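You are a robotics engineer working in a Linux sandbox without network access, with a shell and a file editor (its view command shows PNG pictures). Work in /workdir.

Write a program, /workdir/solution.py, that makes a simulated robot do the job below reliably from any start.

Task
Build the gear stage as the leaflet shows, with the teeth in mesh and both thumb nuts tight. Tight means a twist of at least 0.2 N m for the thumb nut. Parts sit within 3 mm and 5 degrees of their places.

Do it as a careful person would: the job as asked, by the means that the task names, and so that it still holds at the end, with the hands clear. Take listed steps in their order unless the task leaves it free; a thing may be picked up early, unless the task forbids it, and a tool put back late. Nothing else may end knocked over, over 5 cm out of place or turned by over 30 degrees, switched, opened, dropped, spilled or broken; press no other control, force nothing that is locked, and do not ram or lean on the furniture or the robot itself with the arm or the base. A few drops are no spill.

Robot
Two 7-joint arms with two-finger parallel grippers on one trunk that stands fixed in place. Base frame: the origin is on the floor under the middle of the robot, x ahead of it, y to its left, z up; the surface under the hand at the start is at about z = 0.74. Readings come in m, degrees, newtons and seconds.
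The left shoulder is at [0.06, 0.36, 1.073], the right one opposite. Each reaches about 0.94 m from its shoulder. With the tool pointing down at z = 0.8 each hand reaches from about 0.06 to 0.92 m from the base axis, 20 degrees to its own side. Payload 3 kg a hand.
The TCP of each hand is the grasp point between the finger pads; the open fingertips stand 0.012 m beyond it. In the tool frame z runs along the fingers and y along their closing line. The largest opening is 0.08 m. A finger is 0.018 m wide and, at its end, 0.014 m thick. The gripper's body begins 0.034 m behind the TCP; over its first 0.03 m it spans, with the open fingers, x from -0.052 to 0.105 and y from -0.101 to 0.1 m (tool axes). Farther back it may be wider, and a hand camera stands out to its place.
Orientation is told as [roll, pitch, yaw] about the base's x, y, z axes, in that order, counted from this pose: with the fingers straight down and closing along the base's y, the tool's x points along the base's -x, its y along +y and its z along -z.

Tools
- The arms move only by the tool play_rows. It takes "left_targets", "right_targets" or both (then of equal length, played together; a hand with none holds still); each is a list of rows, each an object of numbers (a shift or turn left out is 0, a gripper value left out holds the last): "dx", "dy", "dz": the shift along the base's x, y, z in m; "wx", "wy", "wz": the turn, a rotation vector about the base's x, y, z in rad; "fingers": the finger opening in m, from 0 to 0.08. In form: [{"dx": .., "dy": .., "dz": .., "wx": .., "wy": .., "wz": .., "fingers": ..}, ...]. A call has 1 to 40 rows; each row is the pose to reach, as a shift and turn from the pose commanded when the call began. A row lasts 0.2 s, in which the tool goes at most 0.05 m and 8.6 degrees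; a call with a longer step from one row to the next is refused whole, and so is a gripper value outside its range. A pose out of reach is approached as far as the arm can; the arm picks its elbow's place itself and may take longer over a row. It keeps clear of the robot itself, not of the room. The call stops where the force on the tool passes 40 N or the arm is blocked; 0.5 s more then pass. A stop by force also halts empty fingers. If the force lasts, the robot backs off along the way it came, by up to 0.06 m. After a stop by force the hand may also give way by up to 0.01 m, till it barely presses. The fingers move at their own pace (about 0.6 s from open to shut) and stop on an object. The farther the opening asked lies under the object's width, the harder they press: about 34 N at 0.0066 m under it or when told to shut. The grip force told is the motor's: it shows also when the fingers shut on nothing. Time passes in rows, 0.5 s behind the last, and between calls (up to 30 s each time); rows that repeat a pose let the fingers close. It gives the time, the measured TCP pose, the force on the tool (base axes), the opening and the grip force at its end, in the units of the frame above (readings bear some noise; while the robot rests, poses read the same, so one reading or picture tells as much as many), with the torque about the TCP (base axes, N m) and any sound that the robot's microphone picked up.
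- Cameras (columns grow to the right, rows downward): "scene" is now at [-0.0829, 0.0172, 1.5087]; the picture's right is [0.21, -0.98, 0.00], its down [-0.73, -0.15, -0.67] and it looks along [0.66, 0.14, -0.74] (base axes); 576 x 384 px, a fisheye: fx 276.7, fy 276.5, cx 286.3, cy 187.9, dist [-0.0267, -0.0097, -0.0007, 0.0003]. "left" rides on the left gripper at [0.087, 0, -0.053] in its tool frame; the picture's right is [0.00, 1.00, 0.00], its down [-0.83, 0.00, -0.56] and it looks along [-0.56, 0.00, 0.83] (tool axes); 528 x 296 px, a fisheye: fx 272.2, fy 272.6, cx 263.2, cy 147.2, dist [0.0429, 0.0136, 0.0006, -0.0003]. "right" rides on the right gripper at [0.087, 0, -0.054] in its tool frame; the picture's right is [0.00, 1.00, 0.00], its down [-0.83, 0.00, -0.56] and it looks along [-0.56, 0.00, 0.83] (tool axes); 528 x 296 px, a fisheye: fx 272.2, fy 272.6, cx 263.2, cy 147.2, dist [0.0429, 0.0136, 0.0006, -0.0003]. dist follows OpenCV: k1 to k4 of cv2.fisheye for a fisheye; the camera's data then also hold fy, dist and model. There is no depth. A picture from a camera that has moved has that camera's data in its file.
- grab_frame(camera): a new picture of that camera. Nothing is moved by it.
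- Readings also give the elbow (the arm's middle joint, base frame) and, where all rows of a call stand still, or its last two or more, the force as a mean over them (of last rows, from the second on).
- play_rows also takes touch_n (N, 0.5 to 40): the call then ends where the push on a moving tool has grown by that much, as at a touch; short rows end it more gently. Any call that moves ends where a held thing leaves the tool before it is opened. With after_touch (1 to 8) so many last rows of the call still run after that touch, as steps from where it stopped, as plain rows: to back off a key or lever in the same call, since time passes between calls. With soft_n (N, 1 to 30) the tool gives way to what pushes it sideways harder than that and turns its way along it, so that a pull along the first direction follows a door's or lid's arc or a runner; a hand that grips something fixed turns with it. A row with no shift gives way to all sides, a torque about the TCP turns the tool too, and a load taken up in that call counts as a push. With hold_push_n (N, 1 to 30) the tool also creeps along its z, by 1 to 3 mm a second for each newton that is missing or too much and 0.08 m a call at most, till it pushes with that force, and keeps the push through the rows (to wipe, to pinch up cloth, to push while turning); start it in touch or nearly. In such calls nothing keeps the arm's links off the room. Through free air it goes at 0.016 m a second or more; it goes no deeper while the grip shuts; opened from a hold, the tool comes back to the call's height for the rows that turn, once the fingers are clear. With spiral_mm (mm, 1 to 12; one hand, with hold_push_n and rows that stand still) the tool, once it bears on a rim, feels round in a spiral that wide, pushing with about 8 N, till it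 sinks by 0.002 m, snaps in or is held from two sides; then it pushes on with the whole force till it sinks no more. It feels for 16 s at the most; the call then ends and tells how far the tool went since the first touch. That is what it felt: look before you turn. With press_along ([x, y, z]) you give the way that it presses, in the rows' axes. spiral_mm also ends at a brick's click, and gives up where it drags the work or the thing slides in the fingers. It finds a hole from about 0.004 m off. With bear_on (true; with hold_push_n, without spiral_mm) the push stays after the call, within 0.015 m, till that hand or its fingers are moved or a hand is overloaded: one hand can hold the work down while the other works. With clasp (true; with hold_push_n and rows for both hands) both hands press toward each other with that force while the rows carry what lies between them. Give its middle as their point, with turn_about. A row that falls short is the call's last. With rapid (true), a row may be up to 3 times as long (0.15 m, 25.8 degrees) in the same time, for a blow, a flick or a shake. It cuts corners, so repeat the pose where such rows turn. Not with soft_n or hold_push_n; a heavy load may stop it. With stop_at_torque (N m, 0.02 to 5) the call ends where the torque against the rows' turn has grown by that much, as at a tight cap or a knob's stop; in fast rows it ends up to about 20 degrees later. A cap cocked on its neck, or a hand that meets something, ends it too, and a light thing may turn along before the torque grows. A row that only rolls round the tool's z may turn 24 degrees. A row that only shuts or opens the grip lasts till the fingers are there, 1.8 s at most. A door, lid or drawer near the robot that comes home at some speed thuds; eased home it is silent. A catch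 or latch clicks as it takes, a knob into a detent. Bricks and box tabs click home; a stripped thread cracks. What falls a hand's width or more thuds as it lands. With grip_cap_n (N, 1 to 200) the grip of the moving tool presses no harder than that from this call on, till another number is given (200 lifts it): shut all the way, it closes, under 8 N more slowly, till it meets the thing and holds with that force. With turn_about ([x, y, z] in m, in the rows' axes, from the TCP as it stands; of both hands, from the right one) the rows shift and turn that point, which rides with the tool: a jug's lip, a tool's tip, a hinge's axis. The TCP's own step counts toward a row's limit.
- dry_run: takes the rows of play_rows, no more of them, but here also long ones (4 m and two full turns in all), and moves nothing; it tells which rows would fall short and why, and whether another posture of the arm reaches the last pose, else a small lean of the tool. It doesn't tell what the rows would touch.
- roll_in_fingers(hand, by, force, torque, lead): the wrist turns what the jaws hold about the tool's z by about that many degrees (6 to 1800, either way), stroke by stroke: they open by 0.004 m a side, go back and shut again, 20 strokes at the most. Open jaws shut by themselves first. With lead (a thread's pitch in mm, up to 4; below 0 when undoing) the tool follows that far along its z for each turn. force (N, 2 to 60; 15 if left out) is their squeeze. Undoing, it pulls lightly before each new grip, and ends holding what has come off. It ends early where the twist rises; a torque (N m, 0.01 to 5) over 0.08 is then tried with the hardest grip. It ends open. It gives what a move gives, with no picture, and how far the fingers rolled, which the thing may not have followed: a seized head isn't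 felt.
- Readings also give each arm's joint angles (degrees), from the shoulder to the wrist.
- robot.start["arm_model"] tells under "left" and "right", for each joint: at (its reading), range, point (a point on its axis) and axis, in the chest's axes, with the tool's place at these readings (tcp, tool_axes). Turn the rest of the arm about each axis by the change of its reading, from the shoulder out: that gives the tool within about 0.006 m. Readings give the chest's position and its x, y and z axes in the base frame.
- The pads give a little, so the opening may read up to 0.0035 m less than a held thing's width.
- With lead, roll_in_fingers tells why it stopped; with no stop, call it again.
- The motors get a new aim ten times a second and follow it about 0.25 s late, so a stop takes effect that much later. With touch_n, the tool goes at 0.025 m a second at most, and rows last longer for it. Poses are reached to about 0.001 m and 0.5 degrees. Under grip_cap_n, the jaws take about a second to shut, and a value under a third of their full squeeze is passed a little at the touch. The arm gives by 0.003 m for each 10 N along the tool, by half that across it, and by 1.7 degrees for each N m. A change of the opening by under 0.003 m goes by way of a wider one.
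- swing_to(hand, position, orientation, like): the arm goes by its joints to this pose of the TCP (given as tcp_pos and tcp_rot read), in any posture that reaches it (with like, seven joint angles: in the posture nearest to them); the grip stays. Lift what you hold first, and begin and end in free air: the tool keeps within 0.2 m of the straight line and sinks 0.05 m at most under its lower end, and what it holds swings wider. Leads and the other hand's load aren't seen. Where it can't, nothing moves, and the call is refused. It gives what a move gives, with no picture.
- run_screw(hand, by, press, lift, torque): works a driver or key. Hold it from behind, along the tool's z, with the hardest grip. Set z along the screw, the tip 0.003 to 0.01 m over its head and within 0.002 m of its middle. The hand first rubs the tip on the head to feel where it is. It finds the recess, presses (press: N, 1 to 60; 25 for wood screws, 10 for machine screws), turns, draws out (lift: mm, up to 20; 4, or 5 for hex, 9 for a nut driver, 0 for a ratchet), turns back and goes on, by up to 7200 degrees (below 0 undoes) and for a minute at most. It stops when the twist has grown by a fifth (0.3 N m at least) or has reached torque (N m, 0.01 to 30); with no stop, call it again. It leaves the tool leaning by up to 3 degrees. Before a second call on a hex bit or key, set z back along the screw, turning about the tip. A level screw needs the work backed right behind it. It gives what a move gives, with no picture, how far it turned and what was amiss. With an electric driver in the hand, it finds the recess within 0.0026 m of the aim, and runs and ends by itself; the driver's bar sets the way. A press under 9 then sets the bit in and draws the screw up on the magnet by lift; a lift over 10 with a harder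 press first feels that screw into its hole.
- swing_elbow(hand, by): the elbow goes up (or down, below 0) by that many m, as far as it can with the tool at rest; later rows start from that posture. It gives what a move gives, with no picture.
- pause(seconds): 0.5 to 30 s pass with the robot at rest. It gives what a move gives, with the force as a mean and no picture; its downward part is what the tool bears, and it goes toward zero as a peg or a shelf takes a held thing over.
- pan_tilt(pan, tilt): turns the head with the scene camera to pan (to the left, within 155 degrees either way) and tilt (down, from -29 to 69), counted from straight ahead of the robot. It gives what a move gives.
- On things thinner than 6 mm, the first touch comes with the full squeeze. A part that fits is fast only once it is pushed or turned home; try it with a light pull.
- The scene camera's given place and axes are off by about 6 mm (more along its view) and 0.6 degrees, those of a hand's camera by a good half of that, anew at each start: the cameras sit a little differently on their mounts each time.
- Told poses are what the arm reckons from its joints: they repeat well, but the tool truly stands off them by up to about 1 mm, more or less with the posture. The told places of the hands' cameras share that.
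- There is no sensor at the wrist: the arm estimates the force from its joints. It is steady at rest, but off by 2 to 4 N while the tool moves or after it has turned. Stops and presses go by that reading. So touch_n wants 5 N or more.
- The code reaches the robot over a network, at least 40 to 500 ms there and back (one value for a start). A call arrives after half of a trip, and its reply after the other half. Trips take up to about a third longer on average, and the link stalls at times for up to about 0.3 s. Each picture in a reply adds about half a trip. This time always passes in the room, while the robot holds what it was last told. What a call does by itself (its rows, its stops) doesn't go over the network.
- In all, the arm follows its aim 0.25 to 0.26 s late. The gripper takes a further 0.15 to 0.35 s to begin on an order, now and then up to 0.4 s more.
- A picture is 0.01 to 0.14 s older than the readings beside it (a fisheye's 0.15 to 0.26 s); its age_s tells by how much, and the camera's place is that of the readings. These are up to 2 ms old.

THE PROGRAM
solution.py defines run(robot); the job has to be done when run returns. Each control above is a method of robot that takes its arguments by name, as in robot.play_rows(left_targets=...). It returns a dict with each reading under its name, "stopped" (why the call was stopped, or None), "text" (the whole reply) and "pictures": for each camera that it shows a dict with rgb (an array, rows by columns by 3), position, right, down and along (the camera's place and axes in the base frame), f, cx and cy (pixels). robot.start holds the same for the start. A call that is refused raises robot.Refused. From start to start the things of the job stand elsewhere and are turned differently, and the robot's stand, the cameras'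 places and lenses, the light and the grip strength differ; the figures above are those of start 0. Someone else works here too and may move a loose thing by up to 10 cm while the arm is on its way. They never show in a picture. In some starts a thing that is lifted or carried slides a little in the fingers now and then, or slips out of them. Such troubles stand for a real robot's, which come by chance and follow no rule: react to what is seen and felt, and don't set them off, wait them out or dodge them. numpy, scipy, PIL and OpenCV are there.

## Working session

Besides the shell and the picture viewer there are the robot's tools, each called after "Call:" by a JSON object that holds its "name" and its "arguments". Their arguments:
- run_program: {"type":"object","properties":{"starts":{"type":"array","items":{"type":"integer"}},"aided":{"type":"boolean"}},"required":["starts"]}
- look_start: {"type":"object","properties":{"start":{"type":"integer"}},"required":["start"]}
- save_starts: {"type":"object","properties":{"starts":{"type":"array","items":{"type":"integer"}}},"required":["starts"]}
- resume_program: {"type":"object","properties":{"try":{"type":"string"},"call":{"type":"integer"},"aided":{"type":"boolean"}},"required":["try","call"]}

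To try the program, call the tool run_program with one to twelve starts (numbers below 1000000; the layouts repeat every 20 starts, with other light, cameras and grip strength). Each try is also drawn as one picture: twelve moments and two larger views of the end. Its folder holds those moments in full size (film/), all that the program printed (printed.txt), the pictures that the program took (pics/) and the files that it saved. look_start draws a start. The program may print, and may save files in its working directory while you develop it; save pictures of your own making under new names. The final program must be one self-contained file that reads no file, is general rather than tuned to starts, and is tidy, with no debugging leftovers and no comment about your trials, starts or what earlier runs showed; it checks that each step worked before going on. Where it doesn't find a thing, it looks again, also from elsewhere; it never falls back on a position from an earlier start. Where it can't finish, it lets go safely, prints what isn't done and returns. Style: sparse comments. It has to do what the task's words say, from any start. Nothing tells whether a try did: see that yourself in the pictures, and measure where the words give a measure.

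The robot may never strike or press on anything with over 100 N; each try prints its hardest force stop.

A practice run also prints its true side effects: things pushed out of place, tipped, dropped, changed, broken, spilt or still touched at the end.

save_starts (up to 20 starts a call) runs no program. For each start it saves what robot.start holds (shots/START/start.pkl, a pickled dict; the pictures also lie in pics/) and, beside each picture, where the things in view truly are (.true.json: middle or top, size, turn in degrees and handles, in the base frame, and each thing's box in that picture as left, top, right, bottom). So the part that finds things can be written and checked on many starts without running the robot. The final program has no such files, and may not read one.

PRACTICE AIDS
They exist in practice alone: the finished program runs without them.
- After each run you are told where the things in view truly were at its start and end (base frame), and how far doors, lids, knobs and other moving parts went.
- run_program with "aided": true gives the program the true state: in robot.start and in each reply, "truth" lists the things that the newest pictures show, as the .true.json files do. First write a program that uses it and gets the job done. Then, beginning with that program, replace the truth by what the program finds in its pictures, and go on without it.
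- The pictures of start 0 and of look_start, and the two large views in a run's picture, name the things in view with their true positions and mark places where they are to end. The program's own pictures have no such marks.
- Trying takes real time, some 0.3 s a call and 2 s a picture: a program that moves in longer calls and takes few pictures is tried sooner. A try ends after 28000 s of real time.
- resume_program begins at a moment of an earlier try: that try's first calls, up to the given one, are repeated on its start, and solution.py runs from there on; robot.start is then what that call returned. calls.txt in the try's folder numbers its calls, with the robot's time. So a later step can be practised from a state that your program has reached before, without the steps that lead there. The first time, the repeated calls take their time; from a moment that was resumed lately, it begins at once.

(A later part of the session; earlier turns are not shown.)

```bash
cd /workdir && cat src/e_parts.py src/f_hand.py
```

```text
def teeth(radius, count):
    spoke = (np.arange(count) + 0.5 * (count > 14)) * 2 * np.pi / count
    tooth = np.array([(radius - 0.0044, -0.0016), (radius - 0.0004, -0.0008), (radius - 0.0004, 0.0008), (radius - 0.0044, 0.0016)])
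    return np.vstack([tooth @ turn(UP * a)[:2, :2].T for a in spoke])


def outline_of(kind):
    if kind == "bar":
        holes = [circle(0.0044 if y in STUDS else 0.0053, (0, y), 12) for y in (*STUDS, *AXLES.values())]
        return Outline(*[loop(rectangle(BAR_HALF), face * BAR_HALF[2], face, piece=0.007) for face in (1, -1)],
                       *[loop(hole, face * BAR_HALF[2], face, outward=-1) for hole in holes for face in (1, -1)])
    if kind == "pin":
        return Outline(contour(0.005, -0.0266, 0.0266), *[loop(circle(0.005), face * 0.0266, face) for face in (1, -1)],
                       *[loop(circle(0.0033, sides=12), face * 0.029, face, outward=-1) for face in (1, -1)])
    tiers, bore = SHAPES[kind]
    pieces = []
    for radius, bottom, top, count in tiers:
        rim = teeth(radius, count) if count else circle(radius)
        pieces += [loop(rim, top, 1, piece=0.006, sort=TOOTHED if count else PLAIN), loop(rim, bottom, -1, piece=0.006, sort=TOOTHED if count else PLAIN)]
        pieces += [] if count else [contour(radius, bottom, top)]
    for z, face in (tiers[0][1], -1), (tiers[-1][2], 1):
        middle, along, *faces = loop(circle(bore, sides=14), z, face, outward=-1)
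        pieces.append((middle, along * (3 if kind == "nut" else 1.5), *faces))
    if kind == "nut":
        middle, along, first, second, _ = contour(*tiers[-1][:3], sides=16, piece=0.006)
        pieces.append((middle, along / 2, first, first, np.zeros(len(middle))))
    radius, bottom, top, count = max(tiers)
    return Outline(*pieces, disc=(radius - (0.0045 if count else 0.0005), (bottom + top) / 2) if len(tiers) > 1 else None, balance=0.8)


def core_of(kind):
    """Points within a part, whose pixels have its colour from whatever side it is seen."""
    if kind == "bar":
        return np.array([(x, y, 0) for x in (-0.009, 0.009) for y in np.linspace(-0.1, 0.1, 8)])
    if kind == "pin":
        return np.outer(np.linspace(-0.025, 0.025, 8), UP)
    radius, bottom, top, _ = max(SHAPES[kind][0])
    return np.column_stack([circle(0.68 * radius, sides=10), (bottom + top) / 2 + (top - bottom) * np.tile([0.2, -0.2], 5)])


def rim_of(kind):
    """Points on which a part may rest."""
    if kind == "bar":
        return box_skin(-np.array(BAR_HALF), BAR_HALF, 0.008)
    rings = [(r * 0.97, z) for r, bottom, top, _ in SHAPES[kind][0] for z in np.linspace(bottom, top, 2 + int((top - bottom) / 0.015))]
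    rings += [(r * share, z) for r, z in (rings[0], rings[-1]) for share in ((0.6, 0.2) if r > 0.02 else (0.45,) if r > 0.01 else ())]
    return np.array([(*xy, z) for r, z in rings for xy in circle(r, sides=int(6 + 450 * r))])


KINDS = (*SHAPES, "bar")
OUTLINES, CORES, RIMS = ({kind: make(kind) for kind in KINDS} for make in (outline_of, core_of, rim_of))
HALVES = {kind: rim[:, 2].max() for kind, rim in RIMS.items()}
SKETCHES = {kind: outline.thinned(3) for kind, outline in OUTLINES.items()}


def tinge(kind, views, frames):
    """For each view and frame: the shares of a part's core that have its colour, that count, and that are in the picture."""
    return np.array([v.at(v.colour(kind), frames.out(CORES[kind])).mean(1) for v in views]).transpose(2, 0, 1)


def likeness(kind, views, frames, blur):
    """How well the views bear out a part at each of the frames, by its edges and its colour."""
    found, due = np.sum([(SKETCHES if blur > 1.5 else OUTLINES)[kind].agreement(v, frames, blur) for v in views], 0)
    tint, seen, shown = tinge(kind, views, frames)
    usual = sum(share * v.FOCAL / np.linalg.norm(frames.pos - v.camera.pos, axis=1) for share, v in zip(shown, views))
    # A standing pin mirrors the ground and has no colour of its own.
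    off_colour = np.maximum(0.75 - tint.sum(0) / (seen.sum(0) + 0.1), 0) * (kind != "pin")
    return found / np.sqrt((due + 20) * (usual * OUTLINES[kind].length + 20)) - 0.4 * off_colour


def band(view, frames, blur, along, across):
    """How much of the edges runs with a pin's axis, at these distances along it and across the line of sight."""
    side = unit(np.cross(frames.axis, frames.pos - view.camera.pos))
    along, across = (g.reshape(-1, 1) for g in np.meshgrid(along, across))
    points = frames.pos[:, None] + along * frames.axis[:, None] + (across + 0.0012 * side[:, None, 2:]) * side[:, None]
    dx, dy = unit(np.diff(view.pixels(view.camera.into(frames.out([-0.01 * UP, 0.01 * UP]))), axis=1)[:, 0]).T
    found = view.at(view.field(blur), points).mean(1)
    return found[:, 0] * (dx * dx - dy * dy) + found[:, 1] * 2 * dx * dy


def loose_likeness(kind, views, frames, blur):
    """Any straight edge is like a pin's, so all views must agree on a loose one, and its edges must end where it does."""
    if kind != "pin":
        return likeness(kind, views, frames, blur)
    lying, across = np.abs(frames.axis[:, 2]).mean() < 0.8, np.linspace(-0.0035, 0.0035, 6)
    blur = max(blur, 1.5 * lying)
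    ends = np.mean([[band(v, frames, blur, np.multiply(end, (0.03, 0.034, 0.04)), across) for end in (1, -1)] for v in views], 0)
    if lying:
        # A lying pin shows a band of gleams rather than an outline.
        along, (tint, seen, _) = np.linspace(-0.025, 0.025, 8), tinge(kind, views, frames).sum(1)
        each = [band(v, frames, blur, along, across) - 0.25 * band(v, frames, blur, along, (-0.008, 0.008)) for v in views]
        each = each / np.sqrt(seen / len(views) + 0.1) - 0.2 * np.maximum(0.75 - tint / (seen + 0.1), 0)
    else:
        each = [0.7 * likeness(kind, [v], frames, blur) for v in views]
    return (np.mean(each, 0) + np.min(each, 0) - 2 * ends.max(0).clip(-0.05)) * (0.7 if len(views) > 1 else 0.45)


class Relief:
    """The heights of the known things over the table, to tell where a part can rest."""

    CELL, HALF = 0.002, 300

    def __init__(self, kit, solids):
        self.kit, heights = kit, np.zeros((2 * self.HALF + 1,) * 2, np.float32)
        for solid in solids:
            points = kit.into(solid.corners())
            outline = cv2.convexHull(np.round(points[:, :2] / self.CELL + self.HALF).astype(np.int32))
            heights = np.maximum(heights, cv2.fillConvexPoly(np.zeros_like(heights), outline, float(points[:, 2].max())))
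        self.heights = np.dstack([cv2.erode(heights, np.ones((3, 3))), cv2.dilate(heights, np.ones((3, 3)))])

    def under(self, points):
        """The least and the greatest height close to each point."""
        cells = np.clip(np.round(self.kit.into(points)[..., :2] / self.CELL) + self.HALF, 0, 2 * self.HALF).astype(int)
        return self.heights[cells[..., 1], cells[..., 0]] + self.kit.pos[2]

    def settle(self, kind, frames):
        rim = frames.out(RIMS[kind])
        frames.pos[:, 2] += (self.under(rim)[..., 0] - rim[..., 2]).max(1)

    def unrest(self, kind, frames):
        """How far a part at each frame sinks into something, or lacks support on some side of its middle."""
        rim = frames.out(RIMS[kind])
        gaps = rim[..., 2:] - self.under(rim)
        on_side = (rim - frames.pos[:, None])[..., :2] @ circle(1.0, sides=8).T > -0.003
        return np.maximum(-gaps[..., 0].min(1), np.where(on_side, gaps[..., 1:], 1.0).min(1).max(1))


def postures(kind):
    """Axes for the ways in which a part may lie."""
    if kind == "bar":
        return yawed(np.arange(0, 180, 4))
    tiers = SHAPES[kind][0]
    leans = (52, 70, 80, 90) if kind == "pin" else (0, 14, 32, 52, 70, 90) + (110, 128, 148, 166, 180) * (len(tiers) > 1)
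    around = 36 if kind == "pin" else 18
    turns = [(lean, b) for lean in leans for b in np.linspace(0, 360, 1 + int(around * np.sin(np.radians(lean)) ** 0.6), False)]
    return Rotation.from_euler("yz", turns, degrees=True).as_matrix()


def moved(frame, p):
    """Frames shifted by p[:3], tipped by p[3:5] and spun by p[5], the turns about their own axes."""
    return Frame(frame.pos + p[..., :3], frame.axes @ turn(p[..., 3:6] * (1, 1, 0)) @ turn(p[..., 3:6] * UP))


def polish(kind, score, shift, tip):
    """Climbs to the best shift, tip and spin of a part, trying every phase of its teeth on the way."""
    counts = [count for *_, count in SHAPES.get(kind, [[]])[0] if count]
    spread = np.array([*np.broadcast_to(shift, 3), *np.broadcast_to(tip, 2), 0.02 * (kind == "bar")])
    best, _ = climb(lambda p: score(p, 1.5), spread, 8)
    if counts:
        spread[5] = 0.7 / max(counts)
        crowd = best + np.random.default_rng(1).standard_normal((300, 6)) * spread * 0.35
        crowd[:, 5] = np.linspace(0, 2 * np.pi / min(counts), len(crowd))
        best = crowd[score(crowd, 0).argmax()]
    return climb(lambda p: score(p, 0), spread * 0.4, 16, start=best)


def refine(kind, views, frame, relief):
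    def score(p, blur):
        frames = moved(frame, p)
        return loose_likeness(kind, views, frames, blur) - (50 if kind == "pin" else 20) * np.maximum(relief.unrest(kind, frames) - 0.0012, 0)

    tip = 0.0 if kind == "pin" and lean_of(frame.axis) < 5 else min(0.15, 0.002 / np.linalg.norm(RIMS[kind], axis=1).max())
    best, value = polish(kind, score, 0.002, tip)
    return value, moved(frame, best)


def showing(views, points):
    return [v for v in views if v.at(np.uint8(v.open), points[None]).any()]


def search(kind, views, relief, spots, most=6):
    """The likeliest places of a part near the spots (x, y), as (score, frame), the best first."""
    points = np.column_stack([spots, np.zeros(len(spots))])
    points[:, 2] = relief.under(points)[:, 0] + 0.007
    ring = np.column_stack([circle(0.7 * np.abs(CORES[kind][:, 0]).max() + 0.003, sides=8), np.zeros(8)])
    tint, seen, _ = sum(v.at(v.colour(kind), points + ring[:, None]).mean(0) for v in views).T
    busy = sum(v.at(v.clutter(kind in ("pin", "bar")), points + ring[:, None]).mean(0) for v in views) / (seen + 0.1)
    busy *= (seen > 0.6) & (tint > 0.4 * seen)
    likely, axes = points[busy > max(0.02, np.sort(busy)[-900:][0])], postures(kind)
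    batches = [(chunk, axes) for chunk in np.array_split(likely, len(likely) * len(axes) // 4000 + 1)]
    if kind == "pin":
        batches += [(chunk, yawed([0])) for chunk in np.array_split(points, len(points) // 4000 + 1)]
    tried, size = [], np.linalg.norm(RIMS[kind], axis=1).max()
    for chunk, axes in (batch for batch in batches if len(batch[0])):
        frames = Frame(np.repeat(chunk, len(axes), 0), np.tile(axes, (len(chunk), 1, 1)))
        relief.settle(kind, frames)
        frames, near = frames[relief.unrest(kind, frames) < 0.003 + 0.1 * size], showing(views, chunk)
        tried += [(loose_likeness(kind, near, frames, 2), frames.pos, frames.axes)] if near and len(frames.pos) else []
    if not tried:
        return []
    scores, pos, axes = (np.concatenate(c) for c in zip(*tried))
    lean = np.digitize(lean_of(axes[..., 2]), (5, 40, 80, 100, 140))
    found, reach = [], max(0.013, 0.8 * size)
    while len(found) < most and scores.max() > 0.03:
        here = np.linalg.norm(pos - pos[scores.argmax()], axis=1) < reach
        firsts = [np.where(here & (lean == c), scores, -1).argmax() for c in np.unique(lean[here])]
        near = showing(views, pos[None, scores.argmax()])
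        fits = [refine(kind, near, Frame(pos[i], axes[i]), relief) for i in firsts if near and scores[i] > 0.3 * scores.max()]
        found.append(max(fits, key=lambda fit: fit[0], default=(0.0, None)))
        scores[here] = -1
    return sorted((fit for fit in found if fit[0] > 0), key=lambda fit: -fit[0])


def fit_standing(kind, views, frame):
    """Fits a part that stands on or in a socket, at the frame or somewhat above; returns the score and the frame."""
    rises = np.outer(np.arange(0, 0.015, 0.001), np.eye(6)[2])
    starts = rises[[0, likeness(kind, views, moved(frame, rises), 1.5).argmax()]]

    def score(p, blur):
        return likeness(kind, views, moved(frame, p), blur) - 0.01 * ((p[:, :3] / (0.001, 0.001, 0.006)) ** 2).sum(1)

    value, best = best_polish(kind, score, starts, (0.0008, 0.0008, 0.0012), 0.0)
    return value, moved(frame, best)


def best_polish(kind, score, starts, shift, tip):
    fits = [polish(kind, lambda p, blur: score(p + start, blur), shift, tip) for start in starts]
    return max(((value, p + start) for (p, value), start in zip(fits, starts)), key=lambda fit: fit[0])


def fit_held(kind, view, held):
    """Fits a part between the pads, where it may have slid or tipped; returns the score and its frame in the tool's."""
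    tip, slide = np.abs(held.axes[1, :2]), np.eye(6)
    slide[:3, :3] = np.cross((0, 1, 0), -held.axis), (0, 1, 0), -held.axis
    usual = np.array([0.004, 0.001, 0.002, 0.05, 0.05] if kind == "bar" else [0.0005, 0.0005, 0.01, 0.012, 0.012])

    def score(p, blur):
        doubt = np.log1p(((p[:, :5] / usual) ** 2).sum(1))
        return likeness(kind, [view], view.tool.times(moved(held, p @ slide)), blur) - 0.03 * doubt

    slides = np.array([(x, 0, z, *(tip * a), 0) for x, z in grid((0, 0.005), (0.012, 0.011), 0.002) for a in np.arange(-5, 6) / 10])
    starts = np.zeros(6), slides[score(slides, 1.5).argmax()]
    value, best = best_polish(kind, score, starts, (0.0006, 0.0003, 0.002), 0.015 * tip)
    return value, moved(held, best * (1, 0, 1, 1, 1, 0) @ slide)


def rested(kind, frame, relief):
    """The frame set exactly upright, level or upside down, if the part can rest that way where it lies."""
    if kind == "bar" or len(SHAPES[kind][0]) == 1:
        frame = Frame(frame.pos, frame.axes @ TOOL_DOWN) if frame.axis[2] < 0 else frame
    lean = lean_of(frame.axis)
    off = np.radians(90 * round(lean / 90) - lean)
    even = frame.nudged([[0, 0, 0, *(off * unit(np.cross(UP, frame.axis)))]])
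    relief.settle(kind, even)
    fits = abs(off) * np.linalg.norm(RIMS[kind], axis=1).max() < 0.003 and abs(off) < 0.2
    return even[0] if fits and abs(even.pos[0, 2] - frame.pos[2]) < 0.004 and relief.unrest(kind, even)[0] < 0.001 else frame


PARKING, PLAIN_POSTURE = (0.35, 0.75, 1.06), [-53, -12, 0, 135, 0, 57, -53]


class Trouble(Exception):
    """A step did not go as it should."""


class Stuck(Exception):
    """The job cannot go on."""


class Hand:
    """One arm, with the pose last commanded: a position and (roll, pitch, yaw), the yaw not wrapped."""

    def __init__(self, robot, side):
        self.robot, self.side, self.reply, self.eye = robot, side, robot.start, None
        self.sign = 1 if side == "left" else -1
        model = robot.start["arm_model"][side]
        self.shoulder = np.array(model["point"][0]) + robot.start["chest position"]
        self.wrist_range = model["range"][6]
        self.failed = []
        self.resync()

    def read(self, name):
        return self.reply[f"{self.side}_{name}"]

    @property
    def tool(self):
        return Frame(self.read("tcp_pos"), tool_axes(self.read("tcp_rot")))

    def azimuth(self, pos):
        return np.degrees(np.arctan2(pos[..., 1] - self.shoulder[1], pos[..., 0] - self.shoulder[0]))

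    def easy_yaw(self, pos):
        """The yaw at which the wrist is in the middle of its range."""
        return self.azimuth(pos) + self.sign * np.mean(self.wrist_range)

    def resync(self):
        self.pos, self.angles = np.array(self.read("tcp_pos")), np.array(self.read("tcp_rot"))
        by_wrist = self.azimuth(self.pos) + self.sign * self.read("joint angles")[6]
        self.angles[2] += 360 * round((by_wrist - self.angles[2]) / 360)

    def strain(self, tools):
        """A cost that grows as the arm comes near its shortest and its longest reach, and is infinite beyond."""
        wrist = tools.pos - 0.21 * tools.axis - self.shoulder
        stretch = np.hypot(np.hypot(wrist[..., 0], wrist[..., 1]) - 0.088, wrist[..., 2])
        cost = np.interp(stretch, (0.21, 0.27, 0.45, 0.66, 0.71), (1.0, 0.05, 0.0, 0.15, 1.0))
        return np.where((stretch > 0.21) & (stretch < 0.71), cost, np.inf)

    def stances(self, tools):
        """The angles for each tool frame, and what it costs to take it."""
        angles = Rotation.from_matrix(tools.axes @ TOOL_DOWN).as_euler("xyz", degrees=True)
        middle = self.easy_yaw(tools.pos)
        twist = (angles[:, 2] - middle + 180) % 360 - 180
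        angles[:, 2] = middle + twist
        spare = np.ptp(self.wrist_range) / 2 - np.abs(twist) - 0.3 * lean_of(-tools.axis)
        cost = self.strain(tools) + np.abs(angles[:, 2] - self.angles[2]) / 1000 + np.clip(40 - spare, 0, None) / 200
        for pos, bad in self.failed:
            cost += 0.7 * np.exp(-np.linalg.norm(tools.pos - pos, axis=1) / 0.05 - np.linalg.norm(angles - bad, axis=1) / 40)
        return angles, np.where(spare > 15, cost, np.inf)

    def play(self, poses, fingers=None, **options):
        """Plays poses as rows; tells whether they all ran."""
        for first in range(0, len(poses), 22):
            batch, start, rows = poses[first:first + 22], tool_axes(self.angles), []
            for pos, angles in batch:
                spin = Rotation.from_matrix(tool_axes(angles) @ start.T).as_rotvec()
                rows.append(dict(zip(("dx", "dy", "dz", "wx", "wy", "wz"), map(float, (*(pos - self.pos), *spin)))))
                if fingers is not None:
                    rows[-1]["fingers"] = float(np.clip(fingers, 0, 0.08))
            self.reply = self.robot.play_rows(**{f"{self.side}_targets": rows}, **options)
            stopped = self.reply["stopped"] or ("out of reach" in self.reply["text"] and "out of reach")
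            if stopped and "row's line" in stopped and "touch_n" in options:
                way = unit(batch[-1][0] - self.pos)
                self.pos = self.pos + way * ((self.tool.pos - self.pos) @ way)
            elif stopped or "hold_push_n" in options:
                self.resync()
            else:
                self.pos, self.angles = batch[-1]
            if stopped:
                return False
        return True

    def go(self, pos=None, angles=None, fingers=None, step=0.04, degrees=8, via=(), **options):
        poses, here = [], (self.pos, self.angles)
        for there in (*via, (pos, angles)):
            there = [np.array(old if new is None else new, float) for old, new in zip(here, there)]
            poses += between(here, there, step, degrees)
            here = there
        return self.play(poses, fingers, **options)

    def rise(self, height):
        return self.go(self.pos + height * UP, step=0.02)

    def feel(self, z, force=8):
        """Goes slowly down to that height; tells whether it touched something on the way."""
        return not self.go(np.append(self.pos[:2], z), step=0.003, touch_n=force)

    def grip(self, opening, **options):
        self.play([(self.pos, self.angles)], opening, **options)

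    def grips(self, width):
        return -0.0045 < self.read("opening") - width < 0.002

    @property
    def wound(self):
        """How far the upper arm has turned away from its plain posture."""
        return abs(self.read("joint angles")[2])

    def unwind(self, pos):
        self.reply = self.robot.swing_to(hand=self.side, position=list(pos), orientation=[0, 0, 0], like=PLAIN_POSTURE)
        self.resync()

    def look(self):
        picture = self.robot.grab_frame(camera=self.side)["pictures"][self.side]
        self.eye = self.eye or Eye(picture)
        return View(picture, self.eye, self.read("tcp_pos"), self.read("opening"))


def between(a, b, step, degrees):
    count = int(max(1, np.ceil(np.linalg.norm(b[0] - a[0]) / step), np.ceil(np.abs(b[1] - a[1]).sum() / degrees)))
    return [(a[0] + (b[0] - a[0]) * f, a[1] + (b[1] - a[1]) * f) for f in np.arange(1, count + 1) / count]
```

```bash
cd /workdir && cat src/g_plan.py
```

```text
Part = collections.namedtuple("Part", "kind frame score")
Hold = collections.namedtuple("Hold", "kind frame width plain")
Grasp = collections.namedtuple("Grasp", "cost hold opening pose")
SPINS = np.arange(0, 360, 15.0)
OPEN_HAND = np.vstack([COARSE_BODY, finger_skin(0.0, 0.08)[::3]])

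# Looks as (slant of the line of sight, pitch of the tool, distance), the best first.
NEAR_LOOKS = ((32, 0, 0.17), (24, 0, 0.18), (42, 0, 0.19), (15, 20, 0.19), (48, -15, 0.2), (32, 0, 0.23), (58, -22, 0.25))
FAR_LOOKS = ((22, 12, 0.27), (32, 0, 0.27), (8, 22, 0.27), (42, -8, 0.3), (52, -18, 0.34))


class Bench:
    """Where the kit, the leaflet and the parts are; each arm sees the kit a little differently."""

    def __init__(self, kit, leaflet):
        self.kit, self.leaflet, self.loose, self.built = kit, leaflet, [], []

    def parts(self, but=None, kinds=KINDS):
        parts = [Part(kind, self.kit.times(seat), 1.0) for kind, seat in self.built] + self.loose
        return [solid for part in parts if part is not but and part.kind in kinds for solid in solids_of(part.kind, part.frame)]

    def solids(self, but=None, margin=LEAFLET_MARGIN):
        return fixture_solids(self.kit) + self.parts(but) + leaflet_solids(self.leaflet, margin)

    def relief(self, kind, but=None):
        """What a part of that kind may rest on; a pin can roll under the bar."""
        parts = self.parts(but, SHAPES if kind == "pin" else KINDS)
        return Relief(self.kit, ground_solids(self.kit)[1:] + fixture_solids(self.kit) + parts)


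def choose(costs, room, enough, least, patience=400):
    """The index of the best trade between a cost and the room that is left (or None), and what it costs in all."""
    best, best_cost = None, np.inf
    for index in np.argsort(costs)[:patience]:
        if costs[index] >= best_cost:
            break
        have = room(index)
        cost = costs[index] + (1 - min(have / enough, 1)) ** 2
        if have >= least and cost < best_cost:
            best, best_cost = index, cost
    return best, best_cost


def route(hand, bench, goal, skin):
    """Corner poses of a free way: up as little as will do, across (drawn back from the leaflet if need be) and down."""
    solids, start = bench.solids(), (hand.pos, hand.angles)

    def room(corners):
        poses = corners[:1] + [pose for a, b in zip(corners, corners[1:]) for pose in between(a, b, 0.015, 10)]
        tools = Frame([pos for pos, _ in poses], tool_axes([angles for _, angles in poses]))
        if np.isinf(hand.strain(tools[2:-2])).any():
            return -1.0
        return min(clearance(points, solids, 0.02) for points in tools.out(skin))

    def over(pose, z, back=0.0):
        """The pose, raised till the skin is above that height."""
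        height = max(pose[0][2], z - (skin @ tool_axes(pose[1])[2]).min())
        return np.append(pose[0][:2], height) - back * bench.leaflet.axes[:, 0], pose[1]

    def way(corners):
        return [b for a, b in zip([start] + corners, corners + [goal]) if not np.allclose(np.hstack(a), np.hstack(b))] or [goal]

    clear, (low, margin) = TABLE_Z + STUD_TOP + 0.025, (0.07, 0.02) if skin is OPEN_HAND else (0.045, 0.012)
    for z in np.arange(TABLE_Z + low, clear, 0.012):
        corners = [over(start, z), over(goal, z)]
        if room(corners) >= margin:
            return way(corners)
    best, best_room = None, -np.inf
    for z, (first, last) in itertools.product((clear, 1.03), sorted(itertools.product((0, 0.07, 0.15, 0.25), repeat=2), key=sum)):
        corners = [over(start, z), over(start, z, first), over(goal, z, last), over(goal, z)]
        have = room(corners)
        if have > best_room:
            best, best_room = corners, have
        if have >= min(0.015, room(corners[:1]), room(corners[-1:])) - 0.001 and have > 0:
            break
    return way(best)


def viewpoint(hand, bench, point, looks, taken=(), but=None, heading=None):
    """A pose with a free look at the point, from another side than the views taken."""
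    slant, pitch, distance = np.repeat(looks, len(SPINS), 0).T
    yaw, solids = np.tile(SPINS, len(looks)), bench.solids(but)
    rays = Rotation.from_euler("yz", np.column_stack([-slant, yaw]), degrees=True).apply(-UP)
    cameras, axes = point - rays * distance[:, None], tool_axes(np.column_stack([0 * yaw, pitch, yaw]))
    tools = Frame(cameras - axes @ CAMERA_PLACE, axes)
    angles, costs = hand.stances(tools)
    costs += 0.04 * (np.arange(len(yaw)) // len(SPINS))
    if heading is not None:
        costs += np.abs(angles[:, 2] - heading) / 200
    for view in taken:
        costs += np.clip(40 - np.degrees(np.arccos(np.clip(rays @ unit(point - view.camera.pos), -1, 1))), 0, None) / 20
    sights = point + raised(circle(0.009, sides=5), 0.004) - rays[:, None, None] * np.arange(0.012, 0.13, 0.006)[:, None, None]
    costs += 0.8 * np.any([solid.distance(sights) < 0 for solid in solids], (0, 2)).mean(1)
    solids = bench.solids() + [Box(bench.kit, (0, 0, 0), (2, 2, 0.04))]
    best, _ = choose(costs, lambda i: clearance(tools[i].out(OPEN_HAND), solids), 0.025, 0.008)
    if best is None:
        raise Trouble(f"the {hand.side} hand has no free look at {np.round(point, 2)}")
    return tools.pos[best], angles[best]


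def plain_holds(kind):
    """Holds from above, with the fingers along the part's axis."""
    height, width = GRIPS[kind]
    if kind == "bar":
        return [Hold(kind, Frame((x, 0, height + dz), TOOL_DOWN @ yawed(90)), width, True)
                for x in (0, 0.021, -0.021) for dz in (0, 0.0035)]
    return [Hold(kind, Frame((0, 0, height + dz), TOOL_DOWN), width, True) for dz in (0, 0.002)]


@functools.lru_cache(None)
def leaning_holds(kind, flipped):
    """Holds at an angle from which the part can be set on its foot, or on its side if it is flipped; with costs."""
    radius, bottom, top, _ = max(SHAPES[kind][0])
    line = np.outer(np.linspace(bottom, top, 11), UP)
    holds, costs = [], []
    for lean, (x, z) in itertools.product(np.arange(-180, 180, 7.5), grid((0, 0.005), (0.006, 0.005), 0.002)):
        frame = Frame((x, 0, z), turn((0, np.radians(lean), 0)) @ TOOL_DOWN).times(Frame(-line[5]))
        x, _, z = frame.out(line).T
        cover = np.clip(np.min([0.009 - np.abs(x), 0.011 - z, z + 0.008], 0) / 0.003, 0, 1).mean()
        hold = Hold(kind, frame, 2 * radius, False)
        _, left, drop = laying(hold, flipped)
        if cover > 0.25 and left < 20 and drop < 0.0015:
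            holds.append(hold)
            costs.append(1.5 - cover + left / 40 + max(drop, -0.002) * 100)
    return holds, costs


def pin_holds(leans, places):
    """Holds across a lying pin, so far from its middle and as deep in the pads as the ground allows; with costs."""
    holds, costs = [], []
    for lean, depth, along in itertools.product(leans, (0.0042, 0.007), places):
        axes = turn((0, np.radians(lean), 0)) @ TOOL_DOWN
        down = axes[:, 0] * np.sign(axes[2, 0])
        pos = down * (np.abs(down) @ (0.009, 0, 0.012) - depth) - along * axes[:, 2]
        holds.append(Hold("pin", Frame(pos, axes), GRIPS["pin"][1], False))
        costs.append(abs(lean - leans[0]) / 400 + 30 * (abs(along - places[0]) - depth))
    return holds, costs


def end_holds(kind):
    """Holds by both ends, for a part that has rolled against something; with costs."""
    places = grid((0, 0.005), (0.007, 0.005), 0.001)
    holds = [Hold(kind, Frame((x, 0, z), turn((np.pi / 2, 0, 0))), 2 * HALVES[kind], False) for x, z in places]
    return holds, 150 * np.linalg.norm(places, axis=1)


def laying(hold, flipped):
    """The tool's pitch to set a held part down, the degrees it then still leans, and how far it would drop."""
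    left = np.abs(lean_of(LAYING_AXES @ hold.frame.axis) - 90 * flipped)
    best = (left + 0.01 * np.abs(LAYING_PITCHES)).argmin()
    up = LAYING_AXES[best, 2]
    drop = (hold.frame.out(RIMS[hold.kind]) @ up).min() - (corners((-0.009, 0, 0), (0.009, 0, 0.012)) @ up).min()
    return LAYING_PITCHES[best], left[best], drop


LAYING_PITCHES = np.arange(-26, 46, 2.0)
LAYING_AXES = tool_axes(np.outer(LAYING_PITCHES, (0, 1, 0)))


def spun(kind, frame):
    """The frames that a part's symmetry makes of one."""
    return frame.times(Frame((0, 0, 0), yawed(SPINS[::12] if kind == "bar" else SPINS))).axes


def hand_room(tool, width, gap, solids, ground):
    """The room round a hand that comes straight down to a pose, with the fingers a gap wider than the part."""
    points = tool.out(hand_skin(round(width, 4), gap))
    if clearance(points, ground, 0.002) < 0.0006:
        return -1.0
    room = clearance(points, solids, 0.01)
    for rise in (0.012, 0.03, 0.06, 0.11) if room > 0 else ():
        room = min(room, clearance(points[::3] + rise * UP, solids, 0.01))
    return room


@functools.lru_cache(None)
def hand_skin(width, gap):
    return np.vstack([BODY, finger_skin(width, min(width + gap, 0.08))])


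def plan_grasp(hand, bench, part, holds, costs, margin=LEAFLET_MARGIN):
    """The best grasp of a loose part with one of the holds, or None."""
    kind, frame = part.kind, part.frame
    ends = [frame] if kind == "bar" else [Frame(frame.pos, axes_along(sign * frame.axis)) for sign in (1, -1)[:3 - len(SHAPES[kind][0])]]
    axes = np.concatenate([spun(kind, end) for end in ends])
    index = np.repeat(np.arange(len(holds)), len(axes))
    held = Frame([hold.frame.pos for hold in holds], [hold.frame.axes for hold in holds])
    tools = Frame(frame.pos, np.tile(axes, (len(holds), 1, 1))).times(held.inverse()[index])
    relief, steep = bench.relief("pin", part), lean_of(-tools.axis) < 56
    tools, index, half = tools[steep], index[steep], holds[0].width / 2
    for skin in corners((-0.009, -half, 0), (0.009, half, 0.012)), hand_skin(round(holds[0].width, 4), min(GAPS))[::23]:
        points = tools.out(skin)
        clear = (points[..., 2] > relief.under(points)[..., 0] - 0.001).all(1)
        tools, index = tools[clear], index[clear]
    if not len(index):
        return None
    angles, strains = hand.stances(tools)
    totals = np.concatenate([strains + np.array(costs)[index] + np.abs(angles[:, 0]) / 100 + extra for extra in GAPS.values()])
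    solids, ground, count = bench.solids(part, margin), ground_solids(bench.kit), len(index)
    gaps = list(GAPS)
    best, cost = choose(totals, lambda i: hand_room(tools[i % count], holds[0].width, gaps[i // count], solids, ground),
                        0.007, 0.0005, 2500)
    if best is None:
        return None
    hold = holds[index[best % count]]
    return Grasp(cost, hold, hold.width + gaps[best // count], (tools.pos[best % count], angles[best % count]))


# How much wider than a part the fingers open, and what each gap costs.
GAPS = {0.014: 0.0, 0.007: 0.25}


def plan_seating(hand, bench, hold, seat):
    """The best pose that puts a held part at a frame, as (position, angles), or None."""
    tools = Frame(seat.pos, spun(hold.kind, seat)).times(hold.frame.inverse())
    angles, costs = hand.stances(tools)
    solids, ground = bench.solids(), ground_solids(bench.kit)
    best, _ = choose(costs, lambda i: hand_room(tools[i], hold.width, 0.01, solids, ground), 0.01, -0.0005)
    return None if best is None else (tools.pos[best], angles[best])


def plan_laying(hand, bench, hold, flipped, hands):
    """A pose that sets a held part on a free spot of the board that the hands reach, as (position, angles), or None."""
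    pitch = laying(hold, flipped)[0]
    spots = bench.kit.out(raised(grid((BOARD_X, 0), np.subtract(BOARD_HALF, 0.04), 0.02), BOARD_TOP))
    solids = bench.solids()
    free = np.min([solid.distance(spots + 0.01 * UP) for solid in solids], 0) - np.abs(RIMS[hold.kind]).max()
    spots, free = spots[free > 0.01], free[free > 0.01]
    axes = tool_axes([(0, pitch, yaw) for yaw in SPINS])
    skin = np.vstack([hold.frame.out(RIMS[hold.kind]), hand_skin(round(hold.width, 4), 0.014)])
    lift = -(skin @ axes[0, 2]).min() * UP - axes @ hold.frame.pos * (1, 1, 0)
    tools = Frame((spots[:, None] + lift).reshape(-1, 3), np.tile(axes, (len(spots), 1, 1)))
    angles, costs = hand.stances(tools)
    remote = sum(other.strain(Frame(spots, TOOL_DOWN)).clip(0, 1) for other in hands)
    costs += np.repeat(20 * np.clip(0.04 - free, 0, None) + remote, len(SPINS)) + np.linalg.norm(tools.pos - hand.pos, axis=1)
    best, _ = choose(costs, lambda i: hand_room(tools[i], hold.width, 0.014, solids, []), 0.01, 0.003)
    return None if best is None else (tools.pos[best], angles[best])


def ranked_holds(kind, lean):
    """Sets of holds, the best first: plain ones, those that let the part be righted, those that at least get it out."""
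    if lean < 45:
        yield plain_holds(kind), 0.3 * np.arange(6)
    if kind == "pin":
        yield pin_holds((45, 52.5, -67.5), (0.015, 0.012, 0.018, 0.021))
        yield pin_holds((90, -90, 75, -75), np.arange(0, 0.025, 0.001))
    elif kind != "bar":
        yield leaning_holds(kind, lean > 115)
    if lean > 45 and (kind == "pin" or "spacer" in kind):
        yield *end_holds(kind), -0.003


def choose_grasp(hand, bench, part):
    """The best grasp of a part, if possible one with which it comes out freely; or None."""
    first = None
    for holds in ranked_holds(part.kind, lean_of(part.frame.axis)):
        grasp = plan_grasp(hand, bench, part, *holds)
        if grasp and way_out(bench, grasp.hold, Frame(grasp.pose[0], tool_axes(grasp.pose[1])))[1] > -0.002:
            return grasp
        first = first or grasp
    return first


def way_out(bench, hold, tool):
    """A step aside that lets a part just gripped rise clear of what stands by it or over it, and the room it then has."""
    points = tool.out(np.vstack([hold.frame.out(RIMS[hold.kind]), finger_skin(hold.width, hold.width)]))
    solids = [solid for solid in bench.solids(margin=-0.003) if solid.distance(points).min() > -0.003]

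    def room(step):
        return min(clearance(points + step + rise * UP, solids, 0.003) for rise in (0.003, 0.006, 0.01, 0.015, 0.025))

    def free(step):
        skin = np.vstack([points, tool.out(COARSE_BODY)])
        return min(clearance(skin + share * step, solids, 0.003) for share in np.linspace(0.1, 1, 10)) > -0.0015

    best = np.zeros(3)
    for reach in (0.004, 0.015, 0.03, 0.045, 0.06) if room(best) < 0.002 else ():
        step = max([step for step in raised(circle(reach, sides=12), 0.001) if free(step)] + [best], key=room)
        best = step if room(step) > room(best) + 0.001 else best
        if room(best) > (-0.001 if reach < 0.01 else 0.002):
            break
    return best, room(best)
```

```bash
cd /workdir && sed -n 1,290p src/h_job.py
```

```text
def seat_of(kind, xy, foot):
    return Frame((*xy, foot + HALVES[kind]))


# The leaflet's steps: a kind of part, the places along the plate that take one, and the height of its foot there.
STEPS = [(kind, [seat_of(kind, (0, y), foot) for y in places]) for kind, places, foot in (
    ("pin", AXLES.values(), PIN_FOOT),
    ("pinion", [AXLES["motor"]], BUSH_TOP), ("short spacer", [AXLES["output"]], BUSH_TOP),
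    ("double gear", [AXLES["middle"]], BUSH_TOP), ("output gear", [AXLES["output"]], BUSH_TOP + 0.011),
    ("long spacer", [AXLES["motor"]], BUSH_TOP + 0.010), ("short spacer", [AXLES["middle"]], BUSH_TOP + 0.021),
    ("bar", [0.0], SHOULDER), ("nut", STUDS, SHOULDER + 0.008))]
HOLDER_SEATS = [seat_of("pin", xy, BOARD_TOP) for xy in HOLDERS]
THREAD, THREAD_PITCH, STROKE, NUT_GRIP, TIGHT = 0.0075, 0.00125, 175, 28, 0.2
SEEN = 0.22


def family(kind):
    return ("long spacer", "short spacer") if "spacer" in kind else (kind,)


def fit_to_insert(hold, upright):
    """Whether a part can go to its place as it is held, or must first be set down."""
    if hold.kind == "pin":
        return lean_of(-hold.frame.axis) < 70 and hold.frame.pos @ hold.frame.axis < -0.005
    return hold.plain and (upright or hold.kind not in ("nut", *family("spacer")))


def least_score(kind):
    """What a part in a socket must score to count as seen; an empty socket is more like some parts than others."""
    return 0.25 if kind in ("pin", "bar", "nut") else 0.12


class Crew:
    """Both arms: one works while the other waits at its side."""

    def __init__(self, robot):
        self.robot, self.hands = robot, [Hand(robot, side) for side in ("left", "right")]
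        self.hand, self.out, self.kits, self.bench, self.hold = None, list(self.hands), {}, None, None

    def use(self, hand):
        self.park(but=hand if hand.wound < 95 else None)
        self.hand, self.out, self.bench.kit = hand, [hand], self.kits[hand]

    def park(self, but=None):
        for self.hand in [hand for hand in self.out if hand is not but]:
            hand, pos = self.hand, np.multiply(PARKING, (1, self.hand.sign, 1))
            try:
                self.travel(pos, (0, 0, 0))
            except Trouble:
                if np.linalg.norm(hand.pos - pos) > 0.25:
                    raise
            if hand.wound > 35 or np.linalg.norm(hand.pos - pos) > 0.01:
                hand.unwind(pos)
            self.out.remove(hand)

    def handiest(self, point, goal=None):
        """The hand for a thing at the point that is to go to the goal."""
        def cost(hand):
            here, there = hand.strain(Frame([point, point if goal is None else goal], TOOL_DOWN))
            failures = sum(np.linalg.norm(pos - point) < 0.06 for pos, _ in hand.failed)
            return min(here, 5 + np.linalg.norm(point - hand.shoulder)) + min(there, 2) + 0.6 * failures + 0.1 * (hand is not self.hand)

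        return min(self.hands, key=cost)

    def holding(self):
        return self.hold is not None and self.hand.grips(self.hold.width)

    def check_hold(self):
        if self.hold and not self.holding():
            raise Trouble(f"the {self.hold.kind} is not in the fingers")

    def check(self, done, what):
        self.check_hold()
        if not done:
            raise Trouble(f"{what} ({self.hand.reply['stopped'] or 'out of reach'})")

    def skin(self):
        """Points on the hand and on what it holds."""
        if self.hold is None:
            return OPEN_HAND
        return np.vstack([COARSE_BODY, finger_skin(self.hold.width, self.hold.width)[::3], self.hold.frame.out(RIMS[self.hold.kind])])

    def travel(self, pos, angles, fingers=None):
        hand, goal = self.hand, (np.array(pos, float), np.array(angles, float))
        corners = route(hand, self.bench, goal, self.skin())
        if self.hold:
            done = hand.go(*corners[0], step=0.02) and (len(corners) == 1 or hand.go(*goal, via=corners[1:-1], step=0.03))
        else:
            done = hand.go(*goal, via=corners[:-1], fingers=fingers)
        if not done and (self.holding() or not self.hold):
            hand.failed.append(goal)
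        self.check(done, "the way was not free")

    def lift(self):
        """Up above the studs; where the arm cannot rise straight, also toward the middle of its reach."""
        hand = self.hand
        for aside in (0, 0.05):
            height = TABLE_Z + STUD_TOP + 0.02 - hand.tool.out(self.skin())[:, 2].min()
            inward = unit((hand.shoulder + (0.45, 0, 0) - hand.pos) * (1, 1, 0))
            done = height < 0.002 or hand.go(hand.pos + height * UP + aside * inward, step=0.02)
            if done or hand.reply["stopped"]:
                return self.check(done, "the lift was stopped")
        raise Trouble("the arm cannot rise")

    def let_go(self):
        self.hand.grip(self.hand.read("opening") + 0.011)
        self.hold = None

    def look_at(self, point, looks, taken=(), **options):
        for _ in range(3):
            pose = viewpoint(self.hand, self.bench, point, looks, taken, **options)
            try:
                self.travel(*pose, fingers=0.08)
                return self.hand.look()
            except Trouble as trouble:
                print(trouble)
                self.lift()
        raise Trouble(f"no look at {np.round(point, 2)}")

    def shift_kit(self, kit):
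        change = kit.times(self.bench.kit.inverse())
        self.kits = {hand: change.times(old) for hand, old in self.kits.items()}
        self.bench.kit = kit


class Finder(Crew):
    """Finds the kit, the leaflet and the parts."""

    def __init__(self, robot):
        super().__init__(robot)
        self.hints, self.refuted = [], []

    def find_kit(self):
        views = []
        for x, pitch in ((0.42, 5), (0.52, -5), (0.36, 15)):
            for hand in self.hands:
                hand.go((x, 0.25 * hand.sign, 1.1), (0, pitch, 0), fingers=0.08, via=[(np.append(hand.pos[:2], 1.08), None)])
            views += [hand.look() for hand in self.hands]
            kit_score, kit = locate(KIT_OUTLINE, kit_probes(), views, (0.52, 0), (0.2, 0.3))
            leaflet_score, leaflet = locate(LEAFLET_OUTLINE, leaflet_probes(), views, kit.out((0.31, 0, 0)), (0.12, 0.3))
            if kit_score > 0.65 and leaflet_score > 0.4:
                self.bench, self.kits = Bench(kit, leaflet), dict.fromkeys(self.hands, kit)
                return
        raise Stuck("the kit and its leaflet were not found")

    def overview(self, heading):
        """Views of this hand's half of the table."""
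        sign = self.hand.sign
        points = self.bench.kit.out([(x, y * sign, BOARD_TOP) for x, y in ((-0.04, 0.3), (0.2, 0.3), (0.2, 0.09), (-0.04, 0.09))])
        return [self.look_at(point, FAR_LOOKS, heading=heading * sign) for point in points]

    def calibrate(self, views):
        plate = self.bench.kit.out((0, 0, PLATE_TOP))
        for looks in (NEAR_LOOKS[:3], NEAR_LOOKS[3:]):
            views = views + [self.look_at(plate, looks, heading=self.hand.sign * yaw) for yaw in (30, -45, -120, -195)]
            score, self.kits[self.hand] = calibrate(views, self.bench.kit)
            if score > 0.35:
                return
        raise Stuck("the gear plate is not clearly seen")

    def take_stock(self):
        self.find_kit()
        views = []
        for hand in self.hands[::-1]:
            self.use(hand)
            views += self.overview(0)
            self.calibrate(views[-4:])
        bench = self.bench
        bench.kit = self.kits[self.hand]
        bench.leaflet = fit_level(LEAFLET_OUTLINE, views[1:3] + views[5:7], bench.leaflet, 0.004)[1]
        self.note([Part("pin", bench.kit.times(seat), 1.0) for seat in HOLDER_SEATS], 3)
        self.note([Part("bar", bench.kit.times(seat_of("bar", (BAR_X, 0), BAR_REST)), 1.0)], 1)
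        spots = self.table_spots()
        spots = spots[fixture_solids(bench.kit)[0].distance(raised(spots, TABLE_Z + 0.01)) > 0.005]
        for kind, count in (("output gear", 1), ("double gear", 1), ("pinion", 1), ("short spacer", 3), ("nut", 2)):
            self.note(self.scan(kind, views, spots, count + 2), count)

    def refit_kit(self):
        """Looks where the plate is now, since the board may have been shifted."""
        plate, views = self.bench.kit.out((0, 0, PLATE_TOP)), []
        self.use(self.handiest(plate))
        for _ in range(3):
            views.append(self.look_at(plate, NEAR_LOOKS, views))
        score, kit = fit_level(KIT_OUTLINE, [view.without(self.bench.parts()) for view in views], self.bench.kit, 0.003)
        if score < 0.3:
            score, kit = locate(KIT_OUTLINE, kit_probes(), views + self.overview(0), plate, 0.12)
            score -= 0.3
        if score >= 0.3:
            self.shift_kit(kit)

    def table_spots(self):
        spots = self.bench.kit.out(raised(grid((TABLE_X - 0.07, 0), np.subtract(TABLE_HALF, (0.074, 0.1))), 0.015))
        local = self.bench.leaflet.into(spots)
        reached = np.isfinite([hand.strain(Frame(spots + (shift, 0, 0), TOOL_DOWN)) for hand in self.hands for shift in (0, -0.08)])
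        return spots[((local[:, 0] < 0) | (np.abs(local[:, 1]) > LEAFLET_HALF)) & reached.any(0), :2]

    def note(self, parts, count):
        """Keeps all as hints, and the likely ones as things in the way."""
        self.hints = parts + self.hints
        self.bench.loose += [part for rank, part in enumerate(parts) if rank < count or part.score > SEEN]

    def forget(self, part):
        self.hints = [other for other in self.hints if other is not part]
        self.bench.loose = [other for other in self.bench.loose if other is not part]

    def sockets(self, kind):
        """The frames, in the kit's, where a part of that kind could stand in a hole or on a pin or stud."""
        def stack(y):
            return [(name, seat) for name, seat in self.bench.built if abs(seat.pos[1] - y) < 0.001]

        if kind == "pin":
            return HOLDER_SEATS + [seat for seat in STEPS[0][1] if not stack(seat.pos[1])]
        if kind == "bar":
            return STEPS[-2][1]
        if kind == "nut":
            return [seat for seat in STEPS[-1][1] if not stack(seat.pos[1])]
        feet = {y: max([BUSH_TOP] + [seat.pos[2] + HALVES[name] for name, seat in stack(y) if name != "pin"]) for y in AXLES.values()}
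        return [seat_of(kind, (0, y), foot) for y, foot in {**feet, **dict.fromkeys(STUDS, SHOULDER)}.items()]

    def scan(self, kind, views, spots, most, close=False):
        """New parts of the kind's family near the spots, the likeliest first."""
        bench = self.bench
        relief, found = bench.relief(kind), []
        others = fixture_solids(bench.kit)[1:] + bench.parts() if kind == "pin" or not close else []
        others += [] if close else prints(bench.kit) + leaflet_solids(bench.leaflet)[:1]
        masked = [view.without(others) for view in views]
        refuted = [part.frame.pos for part in self.refuted if part.kind in family(kind) and not close]
        tries = most + min(len(refuted), 6)
        for name in family(kind):
            found += [Part(name, rested(name, frame, relief), score) for score, frame in search(name, masked, relief, spots, tries)]
            for frame in map(bench.kit.times, self.sockets(name)):
                near = showing(views, frame.pos[None])
                taken = any(np.linalg.norm(part.frame.pos - frame.pos) < 0.01 for part in bench.loose)
                if near and not taken and np.linalg.norm(spots - frame.pos[:2], axis=1).min() < 0.005:
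                    score, frame = fit_standing(name, near, frame)
                    found += [Part(name, frame, score + 0.05)] if score > least_score(name) + 0.04 else []
        parts = []
        found = [part._replace(score=part.score * 0.6 ** sum(np.linalg.norm(pos - part.frame.pos) < 0.02 for pos in refuted)) for part in found]
        for part in sorted(found, key=lambda part: -part.score):
            if all(np.linalg.norm(part.frame.pos - other.frame.pos) > 0.015 for other in parts):
                parts.append(part)
        return parts[:most]

    def look_around(self, kind, point):
        point = np.append(point[:2], TABLE_Z + 0.015)
        self.use(self.handiest(point))
        views = [self.look_at(point, FAR_LOOKS)]
        views.append(self.look_at(point, FAR_LOOKS, views))
        spots = self.table_spots()
        self.note(self.scan(kind, views, spots[np.linalg.norm(spots - point[:2], axis=1) < 0.14], 2), 0)

    def survey(self, kind, heading):
        views = []
        for hand in sorted(self.hands, key=lambda hand: hand is not self.hand):
            self.use(hand)
            views += self.overview(heading)
        self.note(self.scan(kind, views, self.table_spots(), 3), 0)

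    def inspect(self, hint):
        """The part that close looks from two sides show at the hint, or None."""
        views, point = [], hint.frame.pos
        for _ in range(4):
            views.append(self.look_at(point, NEAR_LOOKS, views, but=hint))
            if len(views) > 1:
                self.forget(hint)
                parts = self.scan(hint.kind, views[-2:], grid(point, 0.018, 0.003), 1, close=True)
                if not parts or parts[0].score < 0.1:
                    return None
                if parts[0].score > SEEN + 0.05 and (hint.kind == "pin" or fit_standing(parts[0].kind, views[-1:], parts[0].frame)[0] > 0.1):
                    self.note(parts, 1)
                    return parts[0]
        return None

    def nearest_seat(self, seats, part):
        return min(seats, key=lambda seat: np.linalg.norm(self.bench.kit.out(seat.pos) - part.frame.pos))

    def find(self, kind, seats):
        """A part of that kind, seen from close by the hand that is best placed to take it to one of the seats."""
        checked = []
        for heading in (None, 0, -60, 50):
            if heading is not None:
                self.survey(kind, heading)
            while hints := [part for part in self.hints if part.kind in family(kind) and part not in checked]:
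                hint = min(hints, key=lambda part: (part.kind != kind, part not in self.bench.loose))
                expected = hint in self.bench.loose and (heading is None or hint.score > 0.3)
                self.use(self.handiest(hint.frame.pos, self.bench.kit.out(self.nearest_seat(seats, hint).pos)))
                part = self.inspect(hint)
                if part is None:
```

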